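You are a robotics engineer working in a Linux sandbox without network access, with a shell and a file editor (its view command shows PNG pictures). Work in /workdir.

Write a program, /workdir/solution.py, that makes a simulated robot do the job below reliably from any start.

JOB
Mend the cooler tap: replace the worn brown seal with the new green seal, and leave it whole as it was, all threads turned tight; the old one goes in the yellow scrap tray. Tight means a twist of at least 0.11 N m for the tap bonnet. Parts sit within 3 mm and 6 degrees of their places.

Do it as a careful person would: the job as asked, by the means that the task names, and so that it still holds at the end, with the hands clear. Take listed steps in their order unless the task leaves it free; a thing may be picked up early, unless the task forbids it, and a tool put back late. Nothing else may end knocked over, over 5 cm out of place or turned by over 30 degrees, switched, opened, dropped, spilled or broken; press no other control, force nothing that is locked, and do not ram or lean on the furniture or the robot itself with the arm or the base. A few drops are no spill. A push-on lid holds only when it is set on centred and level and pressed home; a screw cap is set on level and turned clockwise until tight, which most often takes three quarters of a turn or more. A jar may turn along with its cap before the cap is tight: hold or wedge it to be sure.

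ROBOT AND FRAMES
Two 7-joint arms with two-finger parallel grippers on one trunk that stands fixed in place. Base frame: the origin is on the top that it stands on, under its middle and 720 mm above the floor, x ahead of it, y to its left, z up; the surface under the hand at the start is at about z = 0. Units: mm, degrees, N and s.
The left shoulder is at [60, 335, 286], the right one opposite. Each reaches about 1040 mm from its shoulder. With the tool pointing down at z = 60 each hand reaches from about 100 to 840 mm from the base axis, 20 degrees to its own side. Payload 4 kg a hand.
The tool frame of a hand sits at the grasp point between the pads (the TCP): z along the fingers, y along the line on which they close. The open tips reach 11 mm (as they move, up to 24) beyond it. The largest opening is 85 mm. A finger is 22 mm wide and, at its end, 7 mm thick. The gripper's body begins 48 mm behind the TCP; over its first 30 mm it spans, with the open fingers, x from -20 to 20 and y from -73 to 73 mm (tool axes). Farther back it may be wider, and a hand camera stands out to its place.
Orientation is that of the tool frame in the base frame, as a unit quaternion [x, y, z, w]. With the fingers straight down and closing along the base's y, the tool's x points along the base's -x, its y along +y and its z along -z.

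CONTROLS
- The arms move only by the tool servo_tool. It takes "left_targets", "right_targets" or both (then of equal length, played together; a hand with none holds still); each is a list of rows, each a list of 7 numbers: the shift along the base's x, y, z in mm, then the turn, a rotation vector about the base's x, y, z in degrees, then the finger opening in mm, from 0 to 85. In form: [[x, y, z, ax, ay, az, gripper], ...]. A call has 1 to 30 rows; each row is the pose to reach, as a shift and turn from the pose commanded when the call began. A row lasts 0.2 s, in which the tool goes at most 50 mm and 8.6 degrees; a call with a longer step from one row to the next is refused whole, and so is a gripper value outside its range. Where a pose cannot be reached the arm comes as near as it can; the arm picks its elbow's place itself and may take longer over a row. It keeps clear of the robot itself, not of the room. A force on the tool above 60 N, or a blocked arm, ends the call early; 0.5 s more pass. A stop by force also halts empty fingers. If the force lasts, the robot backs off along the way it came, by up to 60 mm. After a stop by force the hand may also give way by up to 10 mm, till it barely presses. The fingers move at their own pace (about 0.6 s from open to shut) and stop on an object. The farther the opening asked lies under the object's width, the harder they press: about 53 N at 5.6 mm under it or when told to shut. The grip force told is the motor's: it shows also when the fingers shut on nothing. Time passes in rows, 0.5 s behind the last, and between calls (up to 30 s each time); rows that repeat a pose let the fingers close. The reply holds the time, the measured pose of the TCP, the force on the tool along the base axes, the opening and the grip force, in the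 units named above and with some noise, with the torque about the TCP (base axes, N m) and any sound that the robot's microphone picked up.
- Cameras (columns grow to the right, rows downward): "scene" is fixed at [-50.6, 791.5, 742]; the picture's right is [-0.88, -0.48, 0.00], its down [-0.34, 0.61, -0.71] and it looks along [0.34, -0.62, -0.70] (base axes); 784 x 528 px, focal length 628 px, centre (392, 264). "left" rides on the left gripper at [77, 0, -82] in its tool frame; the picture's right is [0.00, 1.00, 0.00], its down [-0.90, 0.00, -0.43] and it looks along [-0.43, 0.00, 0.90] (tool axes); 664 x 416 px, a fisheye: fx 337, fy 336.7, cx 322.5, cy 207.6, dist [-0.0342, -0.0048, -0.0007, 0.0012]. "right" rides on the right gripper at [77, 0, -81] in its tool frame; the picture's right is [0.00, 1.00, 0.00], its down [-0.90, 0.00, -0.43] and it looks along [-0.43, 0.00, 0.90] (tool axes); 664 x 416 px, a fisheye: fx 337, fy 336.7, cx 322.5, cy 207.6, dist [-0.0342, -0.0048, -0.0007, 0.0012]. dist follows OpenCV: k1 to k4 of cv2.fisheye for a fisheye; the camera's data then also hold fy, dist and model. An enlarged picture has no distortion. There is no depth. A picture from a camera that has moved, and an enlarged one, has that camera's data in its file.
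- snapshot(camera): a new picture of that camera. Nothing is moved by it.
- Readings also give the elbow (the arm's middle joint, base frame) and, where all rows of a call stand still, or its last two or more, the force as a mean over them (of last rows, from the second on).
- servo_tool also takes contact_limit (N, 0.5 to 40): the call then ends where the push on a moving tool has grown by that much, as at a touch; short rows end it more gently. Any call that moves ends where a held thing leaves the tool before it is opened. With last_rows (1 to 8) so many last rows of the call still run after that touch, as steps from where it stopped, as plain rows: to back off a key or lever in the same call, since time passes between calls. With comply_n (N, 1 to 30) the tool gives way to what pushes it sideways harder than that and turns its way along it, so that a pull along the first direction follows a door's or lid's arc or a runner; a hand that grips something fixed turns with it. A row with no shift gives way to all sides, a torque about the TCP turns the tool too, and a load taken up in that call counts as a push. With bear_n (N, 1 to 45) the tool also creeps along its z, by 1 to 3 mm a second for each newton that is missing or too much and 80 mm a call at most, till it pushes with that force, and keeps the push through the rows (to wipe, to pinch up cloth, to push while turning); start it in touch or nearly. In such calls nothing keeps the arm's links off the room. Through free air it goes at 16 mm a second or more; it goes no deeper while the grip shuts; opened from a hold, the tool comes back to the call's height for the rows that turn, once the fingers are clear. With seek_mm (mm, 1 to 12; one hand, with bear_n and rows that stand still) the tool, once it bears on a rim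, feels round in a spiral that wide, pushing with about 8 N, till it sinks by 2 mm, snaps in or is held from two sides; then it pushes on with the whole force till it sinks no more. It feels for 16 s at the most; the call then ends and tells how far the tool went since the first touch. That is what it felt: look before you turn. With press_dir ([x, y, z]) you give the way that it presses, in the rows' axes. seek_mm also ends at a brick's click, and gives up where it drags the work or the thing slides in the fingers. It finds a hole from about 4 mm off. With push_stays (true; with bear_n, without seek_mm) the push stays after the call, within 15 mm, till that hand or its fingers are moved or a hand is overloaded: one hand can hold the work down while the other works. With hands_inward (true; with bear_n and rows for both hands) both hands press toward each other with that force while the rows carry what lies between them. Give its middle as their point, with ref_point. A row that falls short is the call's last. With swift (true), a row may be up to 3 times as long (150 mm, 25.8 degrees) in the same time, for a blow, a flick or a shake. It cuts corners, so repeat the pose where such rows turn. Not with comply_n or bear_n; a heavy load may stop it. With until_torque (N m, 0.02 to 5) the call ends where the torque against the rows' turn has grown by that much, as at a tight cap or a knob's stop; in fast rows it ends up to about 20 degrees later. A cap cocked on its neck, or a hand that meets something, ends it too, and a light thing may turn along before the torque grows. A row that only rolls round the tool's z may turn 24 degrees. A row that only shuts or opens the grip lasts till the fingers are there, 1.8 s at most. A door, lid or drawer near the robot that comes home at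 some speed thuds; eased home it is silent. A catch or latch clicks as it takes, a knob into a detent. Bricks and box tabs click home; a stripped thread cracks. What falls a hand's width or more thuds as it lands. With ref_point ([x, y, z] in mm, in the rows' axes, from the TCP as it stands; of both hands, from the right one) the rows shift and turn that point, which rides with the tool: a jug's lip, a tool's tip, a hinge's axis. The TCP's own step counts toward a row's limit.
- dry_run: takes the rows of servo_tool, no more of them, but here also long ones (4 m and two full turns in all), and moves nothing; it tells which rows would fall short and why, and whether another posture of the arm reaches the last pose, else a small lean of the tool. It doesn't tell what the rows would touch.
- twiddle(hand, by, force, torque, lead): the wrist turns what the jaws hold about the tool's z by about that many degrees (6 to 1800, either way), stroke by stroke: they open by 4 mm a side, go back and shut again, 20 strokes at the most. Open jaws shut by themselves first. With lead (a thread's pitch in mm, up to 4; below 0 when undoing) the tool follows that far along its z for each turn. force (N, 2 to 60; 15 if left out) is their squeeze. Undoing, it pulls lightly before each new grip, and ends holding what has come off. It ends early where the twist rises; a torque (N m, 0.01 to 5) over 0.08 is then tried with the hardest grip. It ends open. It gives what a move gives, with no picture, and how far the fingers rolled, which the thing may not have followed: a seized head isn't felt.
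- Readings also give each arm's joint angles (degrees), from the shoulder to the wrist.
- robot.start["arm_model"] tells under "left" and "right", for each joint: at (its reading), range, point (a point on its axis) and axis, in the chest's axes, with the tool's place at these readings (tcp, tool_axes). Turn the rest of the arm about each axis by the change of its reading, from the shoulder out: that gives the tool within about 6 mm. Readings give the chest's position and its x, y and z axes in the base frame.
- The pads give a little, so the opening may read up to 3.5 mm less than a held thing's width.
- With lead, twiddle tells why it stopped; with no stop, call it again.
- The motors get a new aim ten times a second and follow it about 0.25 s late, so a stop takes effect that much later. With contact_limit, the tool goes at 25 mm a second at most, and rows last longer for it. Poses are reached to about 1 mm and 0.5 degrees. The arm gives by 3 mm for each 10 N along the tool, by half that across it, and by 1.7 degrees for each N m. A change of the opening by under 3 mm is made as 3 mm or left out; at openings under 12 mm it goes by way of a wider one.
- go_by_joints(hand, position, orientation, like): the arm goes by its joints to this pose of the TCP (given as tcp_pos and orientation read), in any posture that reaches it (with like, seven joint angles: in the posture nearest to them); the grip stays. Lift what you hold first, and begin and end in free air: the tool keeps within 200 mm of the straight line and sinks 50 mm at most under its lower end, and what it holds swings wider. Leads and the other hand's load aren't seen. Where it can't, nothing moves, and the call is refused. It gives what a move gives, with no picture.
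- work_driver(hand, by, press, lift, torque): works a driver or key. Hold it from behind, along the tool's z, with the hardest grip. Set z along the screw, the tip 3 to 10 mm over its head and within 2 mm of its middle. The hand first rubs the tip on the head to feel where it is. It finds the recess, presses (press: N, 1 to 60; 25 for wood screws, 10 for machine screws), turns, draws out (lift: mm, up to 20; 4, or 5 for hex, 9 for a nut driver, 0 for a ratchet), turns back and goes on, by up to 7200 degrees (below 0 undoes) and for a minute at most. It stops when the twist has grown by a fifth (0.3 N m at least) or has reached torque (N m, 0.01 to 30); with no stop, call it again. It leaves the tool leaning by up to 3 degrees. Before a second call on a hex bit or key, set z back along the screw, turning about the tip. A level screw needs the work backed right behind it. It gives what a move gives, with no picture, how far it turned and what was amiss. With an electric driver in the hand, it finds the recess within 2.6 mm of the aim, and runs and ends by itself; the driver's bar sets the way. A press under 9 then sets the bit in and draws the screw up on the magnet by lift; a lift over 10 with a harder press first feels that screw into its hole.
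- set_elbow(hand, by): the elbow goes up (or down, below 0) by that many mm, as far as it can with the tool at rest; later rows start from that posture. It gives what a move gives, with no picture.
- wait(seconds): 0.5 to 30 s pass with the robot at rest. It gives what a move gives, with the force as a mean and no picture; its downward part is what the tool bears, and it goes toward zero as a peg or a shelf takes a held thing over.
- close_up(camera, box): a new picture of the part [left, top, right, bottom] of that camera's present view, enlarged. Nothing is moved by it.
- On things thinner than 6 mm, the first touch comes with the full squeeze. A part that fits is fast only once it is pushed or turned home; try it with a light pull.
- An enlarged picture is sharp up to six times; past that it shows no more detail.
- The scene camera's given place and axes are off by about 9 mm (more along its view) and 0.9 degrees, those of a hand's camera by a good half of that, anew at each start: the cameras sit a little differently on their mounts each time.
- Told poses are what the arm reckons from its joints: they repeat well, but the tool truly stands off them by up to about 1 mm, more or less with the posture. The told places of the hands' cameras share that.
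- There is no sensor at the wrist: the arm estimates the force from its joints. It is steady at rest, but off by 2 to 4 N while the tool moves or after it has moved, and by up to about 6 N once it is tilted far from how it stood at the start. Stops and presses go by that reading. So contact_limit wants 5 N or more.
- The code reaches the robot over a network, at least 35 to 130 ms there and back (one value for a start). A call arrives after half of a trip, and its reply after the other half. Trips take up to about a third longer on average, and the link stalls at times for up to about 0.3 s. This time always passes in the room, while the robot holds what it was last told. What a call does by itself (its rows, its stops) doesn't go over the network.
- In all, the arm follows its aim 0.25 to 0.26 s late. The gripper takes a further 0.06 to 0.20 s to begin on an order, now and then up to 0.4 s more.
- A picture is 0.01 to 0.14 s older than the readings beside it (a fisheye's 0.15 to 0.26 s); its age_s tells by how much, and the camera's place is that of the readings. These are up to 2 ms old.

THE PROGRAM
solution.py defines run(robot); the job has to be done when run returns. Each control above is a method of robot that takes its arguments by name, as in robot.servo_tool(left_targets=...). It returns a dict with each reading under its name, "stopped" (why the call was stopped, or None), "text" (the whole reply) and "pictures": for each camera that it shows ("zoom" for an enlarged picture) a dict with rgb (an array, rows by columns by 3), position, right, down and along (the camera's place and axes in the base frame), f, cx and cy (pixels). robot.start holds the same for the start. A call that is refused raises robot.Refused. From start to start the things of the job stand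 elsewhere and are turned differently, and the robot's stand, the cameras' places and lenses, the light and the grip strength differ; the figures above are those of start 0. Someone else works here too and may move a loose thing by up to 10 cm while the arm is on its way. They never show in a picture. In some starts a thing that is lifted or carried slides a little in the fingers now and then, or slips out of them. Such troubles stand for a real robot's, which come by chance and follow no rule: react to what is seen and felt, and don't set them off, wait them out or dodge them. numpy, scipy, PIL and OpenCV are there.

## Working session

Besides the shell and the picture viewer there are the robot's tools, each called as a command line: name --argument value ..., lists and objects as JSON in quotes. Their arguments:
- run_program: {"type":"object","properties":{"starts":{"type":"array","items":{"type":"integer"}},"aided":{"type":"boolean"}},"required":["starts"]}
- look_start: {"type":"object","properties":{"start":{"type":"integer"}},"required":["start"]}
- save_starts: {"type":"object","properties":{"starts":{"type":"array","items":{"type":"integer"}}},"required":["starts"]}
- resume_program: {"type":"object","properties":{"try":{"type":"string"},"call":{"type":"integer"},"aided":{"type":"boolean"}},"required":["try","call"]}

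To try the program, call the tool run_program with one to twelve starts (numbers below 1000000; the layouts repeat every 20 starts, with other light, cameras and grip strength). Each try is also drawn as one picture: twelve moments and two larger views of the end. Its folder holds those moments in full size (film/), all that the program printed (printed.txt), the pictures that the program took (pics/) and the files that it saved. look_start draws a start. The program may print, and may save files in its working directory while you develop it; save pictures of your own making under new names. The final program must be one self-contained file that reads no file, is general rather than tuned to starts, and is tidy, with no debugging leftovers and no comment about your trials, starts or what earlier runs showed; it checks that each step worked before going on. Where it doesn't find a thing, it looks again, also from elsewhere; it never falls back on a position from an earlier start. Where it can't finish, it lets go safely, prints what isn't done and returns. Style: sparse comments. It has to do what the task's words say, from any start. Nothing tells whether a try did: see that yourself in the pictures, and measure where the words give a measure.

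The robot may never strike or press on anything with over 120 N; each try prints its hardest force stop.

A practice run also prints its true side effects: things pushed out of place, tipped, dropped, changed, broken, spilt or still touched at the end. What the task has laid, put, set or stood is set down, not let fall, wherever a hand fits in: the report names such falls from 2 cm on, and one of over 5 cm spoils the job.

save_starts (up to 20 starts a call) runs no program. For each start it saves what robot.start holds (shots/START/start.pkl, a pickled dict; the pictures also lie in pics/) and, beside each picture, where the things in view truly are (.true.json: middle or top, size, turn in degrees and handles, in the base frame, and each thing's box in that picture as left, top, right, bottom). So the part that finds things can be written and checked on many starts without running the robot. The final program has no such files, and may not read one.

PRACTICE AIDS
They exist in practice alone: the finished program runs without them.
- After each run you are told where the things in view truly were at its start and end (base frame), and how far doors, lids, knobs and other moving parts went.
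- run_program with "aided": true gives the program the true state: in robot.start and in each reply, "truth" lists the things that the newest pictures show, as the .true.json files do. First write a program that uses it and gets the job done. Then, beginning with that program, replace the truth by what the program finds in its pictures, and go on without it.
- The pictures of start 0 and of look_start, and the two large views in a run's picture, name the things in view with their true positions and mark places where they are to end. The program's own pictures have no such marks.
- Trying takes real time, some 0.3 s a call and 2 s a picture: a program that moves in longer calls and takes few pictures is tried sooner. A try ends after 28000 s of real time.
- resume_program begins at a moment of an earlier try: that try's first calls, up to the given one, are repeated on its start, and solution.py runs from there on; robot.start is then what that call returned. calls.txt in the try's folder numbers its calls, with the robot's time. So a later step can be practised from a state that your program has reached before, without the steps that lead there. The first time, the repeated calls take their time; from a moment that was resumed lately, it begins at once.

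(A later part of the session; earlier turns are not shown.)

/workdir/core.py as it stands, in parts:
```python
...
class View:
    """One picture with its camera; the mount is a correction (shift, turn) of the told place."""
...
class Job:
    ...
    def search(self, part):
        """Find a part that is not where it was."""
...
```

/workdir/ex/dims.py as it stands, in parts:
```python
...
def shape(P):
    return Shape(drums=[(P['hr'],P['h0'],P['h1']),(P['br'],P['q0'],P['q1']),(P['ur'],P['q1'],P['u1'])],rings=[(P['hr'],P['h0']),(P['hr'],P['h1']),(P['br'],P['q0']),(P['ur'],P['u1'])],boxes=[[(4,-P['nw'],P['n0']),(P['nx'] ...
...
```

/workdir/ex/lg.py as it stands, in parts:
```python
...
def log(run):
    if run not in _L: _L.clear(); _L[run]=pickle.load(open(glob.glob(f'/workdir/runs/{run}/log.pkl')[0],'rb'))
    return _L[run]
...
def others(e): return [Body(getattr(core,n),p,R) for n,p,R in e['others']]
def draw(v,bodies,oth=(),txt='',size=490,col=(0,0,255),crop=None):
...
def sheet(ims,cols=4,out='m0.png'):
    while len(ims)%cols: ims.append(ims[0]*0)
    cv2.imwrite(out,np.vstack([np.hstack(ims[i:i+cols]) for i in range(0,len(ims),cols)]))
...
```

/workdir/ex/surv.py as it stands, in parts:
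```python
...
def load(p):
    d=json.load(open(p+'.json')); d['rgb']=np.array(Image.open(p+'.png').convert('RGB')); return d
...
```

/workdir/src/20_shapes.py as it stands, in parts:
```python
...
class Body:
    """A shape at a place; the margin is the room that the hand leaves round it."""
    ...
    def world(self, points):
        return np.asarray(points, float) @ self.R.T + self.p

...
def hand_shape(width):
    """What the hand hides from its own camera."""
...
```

```bash
cd /workdir && grep -E "OOR" runs/028_start46/printed.txt | head -4 | cut -c1-170; grep -E "^#(71[4-9]|72[0-4]) " runs/028_start46/trace.txt | cut -d'|' -f1; echo; python3 - <<'E'
import re,glob
for d in sorted(glob.glob('/workdir/runs/028_*')):
    prev=None; out=[]
    for l in open(d+'/trace.txt'):
        m=re.search(r'^(#\d+) t\d+ (\S+) \S+ (left|right).* j\[(.*?)\]',l)
        j=list(map(int,m.group(4).split())); st=(m.group(3),j[5]<0,abs(j[4])>100,abs(j[2])>90,j[1]<0)
        if prev and st!=prev[0] and st[0]==prev[0][0] and (st[1:3]!=prev[0][1:3]): out.append(f'{m.group(1)} {m.group(2)} {prev[1]}->{j}')
        prev=st,j
    print(d[-2:],len(out)); [print('   ',o) for o in out[:5]]
E
python3 - <<'E'
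import pickle
s=pickle.load(open('/workdir/shots/0/start.pkl','rb')); print(s['arm_model']['right']['range'])
E
```

```text
[ 1049 #719] servo_tool {} right [288.0, 300.2, 86.8] F [-0.1, 0.8, 0.9] Tz 0.11 w 53.6 [ 52  82 -93  44 -93 -98 175]   OOR
[ 1051 #721] servo_tool {} right [289.0, 299.6, 94.5] F [0.0, 0.2, 0.7] Tz 0.1 w 67.6 [  53   83  -97   44  -90 -100  175]   OOR
[ 1053 #723] servo_tool {} right [290.0, 298.5, 101.6] F [0.6, -0.5, 0.5] Tz 0.06 w 81.5 [  52   82  -97   43  -90 -100  176]   OOR
[ 1055 #725] servo_tool {} right [290.8, 297.6, 116.5] F [-0.6, 0.2, -0.5] Tz 0.09 w 85.3 [  53   81  -98   42  -91 -102  175]   OOR
#714 t1031 go/lower servo_tool right [289.0, 299.4, 95.0] F[0.7, 0.5, 2.4] T[-0.19, 0.01, 0.09] w38.9 j[  58   67  -43   44 -140  -80  168] 
#715 t1039 insert/g servo_tool right [288.3, 300.5, 91.7] F[0.5, -0.4, 2.4] T[-0.1, 0.04, 0.13] w38.9 j[  58   67  -44   43 -139  -80  168] 
#716 t1043 nudge/screw_on servo_tool right [288.3, 301.2, 90.5] F[0.6, 1.4, 4.9] T[-0.17, -0.05, 0.22] w38.9 j[  61   64  -30   44 -153  -76   49] 
#717 t1045 nudge/grip servo_tool right [288.3, 301.2, 90.4] F[0.2, -0.1, 1.6] T[-0.11, -0.08, 0.21] w61.5 j[  61   64  -30   44 -153  -76   49] 
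#718 t1046 nudge/grip servo_tool right [288.3, 301.2, 90.4] F[0.3, -0.1, 1.4] T[-0.1, -0.07, 0.2] w53.6 j[  61   64  -30   44 -153  -76   49] 
#719 t1049 nudge/regrip servo_tool right [288.0, 300.2, 86.8] F[-0.1, 0.8, 0.9] T[-0.17, 0.11, 0.11] w53.6 j[ 52  82 -93  44 -93 -98 175] 
#720 t1050 nudge/grip servo_tool right [288.1, 300.1, 86.7] F[0.1, 0.7, 0.7] T[-0.15, 0.14, 0.12] w67.6 j[ 52  82 -93  44 -93 -98 175] 
#721 t1051 go/recover servo_tool right [289.0, 299.6, 94.5] F[0.0, 0.2, 0.7] T[-0.11, 0.08, 0.1] w67.6 j[  53   83  -97   44  -90 -100  175] 
#722 t1052 nudge/grip servo_tool right [289.0, 299.8, 95.4] F[0.5, -0.7, 1.1] T[0.02, 0.14, 0.05] w81.5 j[  53   83  -97   44  -90 -100  175] 
#723 t1053 go/recover servo_tool right [290.0, 298.5, 101.6] F[0.6, -0.5, 0.5] T[-0.07, 0.11, 0.06] w81.5 j[  52   82  -97   43  -90 -100  176] 
#724 t1054 nudge/grip servo_tool right [289.4, 298.8, 101.7] F[0.1, -1.0, 1.2] T[0.01, 0.06, 0.05] w85.3 j[  52   82  -97   43  -90 -100  175] 

34 0
40 0
41 2
    #305 go/travel [9, 45, 10, 81, -16, 90, -10]->[84, 38, 25, 124, 12, -33, -24]
    #313 go/travel [83, 37, 24, 124, 10, -33, -22]->[61, 56, -8, 34, 6, 91, -5]
42 32
    #354 go/travel [38, 36, 31, 92, -20, 58, -90]->[99, 55, 73, 136, 24, -9, -92]
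    #371 go/travel [72, 35, 27, 135, -75, -36, 10]->[-5, 68, -46, 42, -160, -109, 139]
    #391 go/travel [-2, 37, -32, 92, -158, -57, 128]->[-15, 88, -118, 92, -93, -118, 175]
    #398 go/travel [-15, 88, -118, 92, -93, -118, 175]->[-20, 62, -82, 91, -119, -83, 24]
    #431 nudge/regrip [29, 31, -19, 113, -164, -38, 44]->[5, 96, -117, 113, -95, -117, 175]
43 2
    #274 go/travel [7, 18, 15, 124, -40, 32, -94]->[56, 72, 68, 138, 16, -84, -62]
    #284 go/travel [18, 48, 8, 137, 4, -74, -6]->[11, 51, -8, 44, 6, 86, -1]
44 0
45 0
46 7
    #357 go/travel [46, 53, -14, 57, 23, 88, 34]->[101, 54, 39, 131, -72, -40, -8]
    #366 go/travel [85, 48, 15, 131, -74, -59, -1]->[17, 39, -34, 73, -158, -74, 129]
    #719 nudge/regrip [61, 64, -30, 44, -153, -76, 49]->[52, 82, -93, 44, -93, -98, 175]
    #734 travel/over_tap [54, 78, -98, 38, -91, -104, 161]->[58, 64, -46, 39, -140, -87, 170]
    #741 nudge/stroke [60, 64, -31, 44, -152, -77, 48]->[52, 84, -99, 44, -88, -100, 175]
47 4
    #340 go/travel [50, 43, -4, 84, -11, 86, -20]->[16, 44, -49, 136, 32, -24, 26]
    #345 go/travel [38, 34, -17, 137, 57, -40, -4]->[93, 28, 26, 89, 168, -66, -140]
    #725 go/travel [83, 43, 30, 86, 172, -81, -149]->[19, 46, -30, 125, 91, -40, -14]
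    #733 go/travel [19, 46, -30, 125, 90, -40, -13]->[51, 43, -54, 77, 35, 77, -45]
48 2
    #294 go/travel [31, 58, 8, 44, -16, 95, -30]->[105, 69, 63, 141, -11, -45, -63]
    #303 go/travel [87, 53, 34, 141, -35, -58, -28]->[47, 40, 22, 67, -14, 76, -11]
49 4
    #685 go/travel [71, 40, 18, 102, 23, 72, 38]->[-14, 49, -65, 128, -69, -5, 130]
    #695 go/travel [-2, 37, -43, 128, 83, -15, -26]->[71, 32, 24, 81, 167, -70, -136]
    #752 go/travel [74, 59, 27, 49, 173, -99, -145]->[23, 40, 4, 135, 73, -62, -6]
    #760 go/travel [23, 40, 4, 135, 73, -63, -6]->[81, 35, 42, 81, 156, -72, -128]
50 4
    #106 go/pick [67, 23, 2, 121, -27, 6, 30]->[54, 36, -14, 124, -24, -10, 33]
    #115 go/pick [55, 43, -14, 121, -24, -14, 33]->[65, 23, 0, 121, -26, 7, 31]
    #440 go/set_down [-66, 32, -1, 140, -94, 53, 170]->[-21, 69, 50, 140, -112, 102, 175]
    #456 nudge/grip [-21, 75, 69, 141, -101, 118, 175]->[-21, 75, 69, 141, -100, 118, 175]
[[-175.0, 175.0], [-126.0, 126.0], [-175.0, 175.0], [2.0, 145.0], [-175.0, 175.0], [-117.0, 117.0], [-175.0, 175.0]]
```

```bash
cd /workdir && grep -v "^ *$" runs/028_start50/printed.txt | grep -v "fit candidates" | tail -24 | cut -c1-200; echo ======; grep -v "^ *$" runs/028_start49/printed.txt | grep -E "inspect|search|trying|PROVOKED|MOVED|set_down" | cut -c1-175 | tail -52
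```

```text
[  792 #451] servo_tool {} right [413.6, -507.6, 55.0] F [-0.2, -0.9, 1.3] Tz -0.16 w 85.3 [ -20   76   66  141 -103  117  176]   OOR
the right arm was stopped: out of reach; trying again
[  794 #453] servo_tool {} right [411.8, -508.7, 57.9] F [-1.2, -1.9, 1.2] Tz 0.05 w 85.3 [ -21   75   67  141 -102  117  176]   OOR
the right arm was stopped: out of reach; trying again
[  796 #455] servo_tool {} right [408.5, -510.6, 62.7] F [-0.6, 0.0, 0.7] Tz -0.2 w 85.3 [ -21   75   69  141 -101  118  175]   OOR
the right arm was stopped: out of reach; trying again
[  797 #457] servo_tool {} right [405.9, -512.6, 65.5] F [-0.6, -0.6, 0.7] Tz -0.1 w 85.3 [ -21   75   69  141 -100  118  176]   OOR
the right arm was stopped: out of reach; trying again
[  799 #459] servo_tool {} right [402.4, -514.5, 70.9] F [0.1, -1.9, 1.7] Tz -0.04 w 85.3 [-21  74  71 142 -98 117 176]   OOR
the right arm was stopped: out of reach; trying again
[  800 #461] servo_tool {} right [399.1, -516.3, 74.6] F [-1.2, 0.4, 0.7] Tz -0.29 w 84.8 [-22  73  71 142 -97 117 176]   OOR
the right arm was stopped: out of reach; trying again
[  802 #463] servo_tool {} right [396.2, -518.4, 78.9] F [0.3, -1.3, 0.4] Tz 0.04 w 85.3 [-22  73  73 141 -96 117 175]   OOR
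the right arm was stopped: out of reach; trying again
[  804 #465] servo_tool {} right [392.2, -520.6, 83.4] F [0.1, -0.1, 0.9] Tz -0.12 w 85.3 [-22  72  74 141 -94 117 176]   OOR
the right arm was stopped: out of reach; trying again
[  805 #467] servo_tool {} right [388.6, -522.6, 89.3] F [-1.1, -0.2, 2.0] Tz -0.35 w 85.3 [-22  71  75 141 -92 117 175]   OOR
the right arm was stopped: out of reach; trying again
[  807 #469] servo_tool {} right [384.6, -524.8, 94.3] F [-0.5, -1.1, 1.5] Tz -0.12 w 85.3 [-23  71  77 141 -91 118 176]   OOR
the right arm was stopped: out of reach; trying again
Stopped: the right arm was stopped: out of reach. Not done: press the paddle on.
[  809 #471] servo_tool {} right [380.1, -527.3, 100.0] F [0.4, 0.6, 2.2] Tz -0.25 w 85.3 [-23  70  78 141 -89 117 175]   OOR
the hand could not be drawn back: the right arm was stopped: out of reach
[  809 #471] END real 1586 | blue tap paddle [465.0, -490.0, 15.0] tilt 90 yaw -117.0 tap bonnet [288.0, -200.0, 69.0] tilt 0 yaw 9.0 tap spring [287.0, -200.0, 70.0] tilt 0 yaw -51.0 worn brown seal 
======
[  637 #272] fit inspect BONNET 3 38 p [223.6  34.4  23.5] yaw -90.1 tilt 90 score 0.07 err [-139.4 -173.6    6.5] -135.0 180 cpu 2.5 log 189
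[  637 #272] fit inspect BONNET 3 400 p [196.   26.6  63.6] yaw -162.1 tilt 119 score 0.19 err [-167.  -179.4   38.4] -135.0 180 cpu 66.3 log 190
[  694 #291] fit inspect BONNET 3 38 p [191.4 -14.4  23.5] yaw 179.6 tilt 90 score 0.11 err [-188.6 -205.3    6.5] -135.0 180 cpu 2.7 log 215
[  694 #291] fit inspect BONNET 3 400 p [179.  -60.1   8.2] yaw 165.6 tilt 99 score 0.29 err [-183.9 -234.4  -11.4] -135.0 180 cpu 102.0 log 216
[  749 #310] fit inspect BONNET 3 38 p [181.8  12.7  23.5] yaw -169.9 tilt 90 score 0.08 err [-198.  -181.2    6.5] -135.0 180 cpu 2.8 log 241
[  749 #310] fit inspect BONNET 3 400 p [146.8   4.5  30.4] yaw 83.9 tilt 107 score 0.38 err [-199.9 -186.5    8.5] -135.0 180 cpu 87.4 log 242
[  808 #330] fit inspect BONNET 3 38 p [363.3 190.4  34. ] yaw -5.5 tilt 180 score 0.64 err [ 0.3 -0.6  0. ] -135.0 180 cpu 2.6 log 267
[  808 #330] search -> None left [348.8 214.9 149.3] -98 0  | tap bonnet [363.0, 191.0, 17.0] tilt 180 yaw -135.0
[  840 #349] set_down -> True left [340.4  80.7 150.3] -3 1  | tap spring [340.0, 81.0, 12.0] tilt 0 yaw -69.0
[  870 #372] set_down -> True left [ 209.2 -220.3  150. ] 0 0  | worn brown seal [209.0, -220.0, 35.0] tilt 0 yaw -89.0
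a part slipped out of the fingers; trying again
[  927 #415] fit inspect SEAL 3 73 p [248.2 131.1   0. ] yaw 4.3 tilt 0 score 0.58 err [ 0.2 -0.9 -0.5] -32.0 0 cpu 2.8 log 279
[  927 #415] search -> None left [248.5 131.  140. ] 91 0  | new green seal [248.0, 132.0, 31.0] tilt 0 yaw -32.0
the bonnet is not as it was; trying again
[ 1061 #504] fit inspect BONNET 3 38 p [363.1 190.4  34. ] yaw 5.3 tilt 180 score 0.65 err [ 0.1 -0.6  0. ] -135.0 180 cpu 2.8 log 318
[ 1061 #504] search -> None left [363.5 190.9 147.1] 114 0  | tap bonnet [363.0, 191.0, 17.0] tilt 180 yaw -135.0
the bonnet is not as it was; trying again
[ 1114 #535] fit inspect BONNET 3 38 p [258.4  29.5  23.5] yaw 179.4 tilt 90 score 0.07 err [-121.6 -161.4    6.5] -135.0 180 cpu 2.8 log 347
[ 1114 #535] fit inspect BONNET 3 400 p [239.5  60.5  -5.6] yaw -4.0 tilt 99 score 0.23 err [-123.4 -147.3  -25.3] -135.0 180 cpu 85.9 log 348
[ 1162 #550] fit inspect BONNET 3 38 p [149.9   2.9  19.5] yaw 174.9 tilt 90 score 0.07 err [-230.  -186.6    2.5] -135.0 180 cpu 3.2 log 349
[ 1162 #550] fit inspect BONNET 3 400 p [159.9   4.   55.7] yaw 137.3 tilt 106 score 0.19 err [-219.4 -186.9   33.9] -135.0 180 cpu 98.0 log 350
[ 1206 #565] fit inspect BONNET 3 38 p [185.7  58.6  23.5] yaw -89.8 tilt 90 score 0.15 err [-177.2 -149.3    6.5] -135.0 180 cpu 2.9 log 351
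[ 1206 #565] fit inspect BONNET 3 400 p [178.4  25.6  -2.4] yaw -0.3 tilt 80 score 0.14 err [-184.5 -148.7  -16.5] -135.0 180 cpu 86.4 log 352
[ 1304 #596] fit inspect BONNET 3 38 p [346.9 363.   19.5] yaw 61.7 tilt 90 score 0.0 err [ -8.  187.    2.5] -135.0 180 cpu 2.5 log 449
[ 1304 #596] fit inspect BONNET 3 400 p [329.  355.4  43.7] yaw -112.4 tilt 65 score 0.03 err [-35.4 179.7  33.9] -135.0 180 cpu 22.5 log 450
[ 1342 #611] fit inspect BONNET 3 38 p [319.6 393.   19.5] yaw -104.2 tilt 90 score 0.01 err [-47.6 185.5   2.5] -135.0 180 cpu 2.7 log 451
[ 1342 #611] fit inspect BONNET 3 400 p [298.1 389.8  47.6] yaw -162.3 tilt 115 score 0.05 err [-64.8 183.3  23.5] -135.0 180 cpu 40.8 log 452
[ 1397 #630] fit inspect BONNET 3 38 p [363.1 190.6  34. ] yaw -6.7 tilt 180 score 0.61 err [ 0.1 -0.4  0. ] -135.0 180 cpu 2.8 log 477
[ 1397 #630] search -> None left [362.7 189.8 147.2] -110 0  | tap bonnet [363.0, 191.0, 17.0] tilt 180 yaw -135.0
[ 1433 #647] servo_tool {} left [343.8, -2.1, 150.2] F [0.8, -0.1, -1.1] Tz -0.07 w 62.4 [ 15  25 -25 118 -24  27  78] PROVOKED: the held thing left the tool thud 
a part slipped out of the fingers; trying again
[ 1466 #668] fit inspect BONNET 3 38 p [365.3 174.2  34. ] yaw -0.3 tilt 180 score 0.6 err [ 0.3 -0.8  0. ] -147.0 180 cpu 2.5 log 506
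[ 1466 #668] search -> None left [364.9 175.  147. ] -123 0  | tap bonnet [365.0, 175.0, 17.0] tilt 180 yaw -147.0
[ 1514 #692] set_down -> True left [339.2 -51.2 150.1] -36 46  | tap bonnet [340.0, -91.0, 19.0] tilt 90 yaw -180.0
[ 1554 #733] fit inspect BONNET 3 38 p [340.5 -74.4  19.5] yaw -89.8 tilt 90 score 0.52 err [ 0.6 -0.4  0.5] -180.0 90 cpu 2.8 log 535
[ 1554 #733] search -> None left [ 326.4 -144.2  137.5] -44 -25  | tap bonnet [340.0, -91.0, 19.0] tilt 90 yaw -180.0
[ 1598 #758] set_down -> True left [340.2 -46.6 150. ] -37 62  | tap bonnet [341.0, -100.0, 17.0] tilt 0 yaw 136.0
[ 1634 #799] fit inspect BONNET 3 38 p [ 340.9 -100.2    0. ] yaw 0.4 tilt 0 score 0.53 err [-0.1 -0.2  0. ] 136.0 0 cpu 3.0 log 564
[ 1634 #799] search -> None left [ 327.3 -152.2  135.4] -44 -25  | tap bonnet [341.0, -100.0, 17.0] tilt 0 yaw 136.0
[ 1671 #821] servo_tool {} left [187.3, 0.4, 150.0] F [0.0, 0.8, -0.8] Tz -0.28 w 60.8 [  86   19   22  118  170  -45 -163] PROVOKED: the held thing left the tool  
a part slipped out of the fingers; trying again
[ 1679 #830] search -> None left [188.3  -0.3 149.8] -6 0  | tap bonnet [188.0, 0.0, 78.0] tilt 0 yaw 147.0
the left arm was stopped: out of reach; trying again
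the left arm was stopped: out of reach; trying again
the left arm was stopped: out of reach; trying again
the left arm was stopped: out of reach; trying again
the left arm was stopped: out of reach; trying again
the left arm was stopped: out of reach; trying again
the left arm was stopped: out of reach; trying again
the left arm was stopped: out of reach; trying again
the left arm was stopped: out of reach; trying again
the left arm was stopped: out of reach; trying again
```

```bash
cd /workdir && grep -v "^ *$" runs/028_start49/printed.txt | grep -B3 "not as it was" | cut -c1-175; grep -v "^ *$" runs/028_start49/printed.txt | grep -A9 "#121" | cut -c1-175; grep -A14 "#144" runs/028_start42/printed.txt | cut -c1-150; cat > ex/lg2.py <<'E'
from lg import *
def v2(p):
    c=p['cam']; pic=dict(rgb=cv2.imdecode(p['jpg'],1),position=c['p'],right=c['R'][:,0],down=c['R'][:,1],along=c['R'][:,2],f=c['focal'][0],fy=c['focal'][1],cx=c['centre'][0]+.5,cy=c['centre'][1]+.5,dist=c['dist'],model='fisheye' if c['dist'] is not None else None)
    return View(pic,grey=c['grey'],hand=p['hand'] and Body(hand_shape(p['hand'][2]),*p['hand'][:2]))
def views(e): return [v2(p) for p in e['views']]
def centre(b): h=b.shape.hull; return b.world((h.min(0)+h.max(0))/2)
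def body(e): return Body(getattr(core,e['shape']),*e['body'])
if __name__=='__main__':
    ims=[]
    for a in sys.argv[1:]:
        run,idx=a.split(':')
        for i in map(int,idx.split(',')):
            e=log(run)[i]; b=body(e)
            for v in views(e): ims.append(draw(v,[b],others(e),f"{run} {i} {e['fn']} {e['shape']} {e['score']:.2f}",size=400,crop=(centre(b),55) if e['fn']!='candidates' else None))
    sheet(ims,3 if len(ims)%3==0 and len(ims)<10 else 4)
E
```

```text
[ 1021 #479] fit track BONNET 1 38 p [362.4 190.6  34. ] yaw -5.2 tilt 180 score 0.48 err [-0.6 -0.4  0. ] -135.0 180 cpu 0.8 log 291
[ 1028 #483] fit track BONNET 1 4 p [360.1 190.9  34. ] yaw -13.1 tilt 180 score 0.22 err [-2.9 -0.1  0. ] -135.0 180 cpu 0.7 log 292
[ 1028 #483] fit track BONNET 1 38 p [360.6 190.9  34. ] yaw 6.8 tilt 180 score 0.21 err [-2.4 -0.1  0. ] -135.0 180 cpu 0.7 log 293
the bonnet is not as it was; trying again
--
[ 1071 #509] fit track BONNET 1 38 p [362.8 190.2  34. ] yaw 3.2 tilt 180 score 0.61 err [-0.2 -0.8  0. ] -135.0 180 cpu 0.9 log 320
[ 1078 #513] fit track BONNET 1 4 p [360.8 186.4  34. ] yaw 3.9 tilt 180 score 0.17 err [-2.2 -4.6  0. ] -135.0 180 cpu 0.7 log 321
[ 1078 #513] fit track BONNET 1 38 p [357.1 185.6  34. ] yaw -7.2 tilt 180 score 0.16 err [-5.9 -5.4  0. ] -135.0 180 cpu 0.7 log 322
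the bonnet is not as it was; trying again
[  199 #121] servo_tool {} left [299.9, 140.6, 48.3] F [1.3, 0.2, 0.4] Tz -0.03 w 61.6 [ 46  29  10 132 -15  20 -83] PROVOKED: the held thing left the tool  
a part slipped out of the fingers; trying again
[  208 #128] fit candidates BONNET 1 38 p [242.3  16.6  23.5] yaw 160.0 tilt 90 score 0.31 err [-136.7 -168.6    6.5] -135.0 180 cpu 0.4 log 8
[  208 #128] fit candidates BONNET 1 38 p [182.2  53.8  23.5] yaw -30.0 tilt 90 score 0.22 err [-166.1 -145.8    6.5] -135.0 180 cpu 0.5 log 9
[  208 #128] fit candidates BONNET 1 38 p [174.   60.4  23.5] yaw -90.0 tilt 90 score 0.2 err [-189.  -147.7    6.5] -135.0 180 cpu 0.5 log 11
[  208 #128] fit candidates BONNET 1 38 p [127.7  44.6  19.5] yaw 0.0 tilt 90 score 0.19 err [-218.3 -146.4    2.5] -135.0 180 cpu 0.4 log 15
[  236 #143] fit inspect BONNET 3 38 p [260.9  30.7  23.5] yaw 179.5 tilt 90 score 0.17 err [-119.1 -160.1    6.5] -135.0 180 cpu 2.6 log 31
[  236 #143] fit inspect BONNET 3 400 p [258.7  37.3   5.6] yaw -90.3 tilt 85 score 0.38 err [-121.2 -153.9  -10. ] -135.0 180 cpu 73.0 log 32
[  279 #158] fit inspect BONNET 3 38 p [174.6  30.3   4. ] yaw -0.1 tilt 0 score 0.04 err [-188.4 -160.7    4. ] -135.0 180 cpu 2.9 log 33
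[  279 #158] fit inspect BONNET 3 400 p [179.9  54.7  16.4] yaw 108.8 tilt 109 score 0.2 err [-183.  -152.4   -6.1] -135.0 180 cpu 85.2 log 34
[  222 #144] servo_tool {} right [461.5, -200.3, 84.3] F [0.4, -0.6, -1.1] Tz -0.13 w 38.0 [ 18  32   1 109  -1  38  -1] PROVOKED: the held thing left
a part slipped out of the fingers; trying again
[  230 #151] fit candidates SPRING 1 19 p [ 338.9 -102.3    4. ] yaw 0.0 tilt 0 score 0.25 err [-188.1  297.7    4. ] 67.0 180 cpu 0.2 log 29
[  230 #151] fit candidates SPRING 1 19 p [ 377.3 -115.    11.5] yaw 90.0 tilt 90 score 0.25 err [-149.7  297.    -0.5] 67.0 180 cpu 0.2 log 30
[  230 #151] fit candidates SPRING 1 19 p [ 526.5 -400.8    0. ] yaw 0.0 tilt 0 score 0.25 err [-0.5 -0.8  0. ] 67.0 180 cpu 0.2 log 31
[  230 #151] fit candidates SPRING 1 19 p [ 309.8 -114.5   11.5] yaw 90.0 tilt 90 score 0.18 err [-217.2  297.6   -0.5] 67.0 180 cpu 0.2 log 32
[  230 #151] fit candidates SPRING 1 19 p [-68.6 278.3   7.5] yaw 120.0 tilt 90 score 0.22 err [-601.6  688.7   -4.5] 67.0 180 cpu 0.2 log 33
[  230 #151] fit candidates SPRING 1 19 p [-55.9 300.5   0. ] yaw 0.0 tilt 0 score 0.16 err [-582.9  700.5    0. ] 67.0 180 cpu 0.2 log 35
[  230 #151] fit candidates SPRING 1 19 p [-33.1 325.    0. ] yaw 0.0 tilt 0 score 0.17 err [-560.1  725.     0. ] 67.0 180 cpu 0.2 log 37
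[  230 #151] fit candidates SPRING 1 19 p [-57.2 238.5   7.5] yaw 120.0 tilt 90 score 0.15 err [-590.2  648.9   -4.5] 67.0 180 cpu 0.2 log 38
[  230 #151] fit candidates SPRING 1 19 p [501.8 160.6   0. ] yaw 0.0 tilt 0 score 0.2 err [-25.2 560.6   0. ] 67.0 180 cpu 0.2 log 39
[  230 #151] fit candidates SPRING 1 19 p [-65.5 249.6   7.5] yaw 120.0 tilt 90 score 0.21 err [-598.5  660.    -4.5] 67.0 180 cpu 0.2 log 40
[  230 #151] fit candidates SPRING 1 19 p [469.6 136.5   7.5] yaw 120.0 tilt 90 score 0.16 err [-63.4 546.9  -4.5] 67.0 180 cpu 0.2 log 42
[  230 #151] fit candidates SPRING 1 19 p [ 407.8 -106.8    4. ] yaw 0.0 tilt 0 score 0.17 err [-119.2  293.2    4. ] 67.0 180 cpu 0.2 log 44
[  230 #151] fit candidates SPRING 1 19 p [501.8 160.6   0. ] yaw 0.0 tilt 0 score 0.2 err [-25.2 560.6   0. ] 67.0 180 cpu 0.2 log 45
```

```bash
cd /workdir && ls && wc -l src/*.py
```

```text
__pycache__
build.py
core.py
ed.py
ex
final_027.py
m0.png
m1.png
mont.py
pics
runs
sh.sh
shots
solution.py
src
src_014
src_017
src_018
src_026
start0
summ.py
   68 src/10_base.py
  174 src/20_shapes.py
  182 src/30_view.py
  131 src/40_fit.py
  218 src/50_arm.py
  272 src/60_room.py
  782 src/70_job.py
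   94 src/dev.py
    1 src/drop.py
   37 src/exp1.py
 1959 total
```

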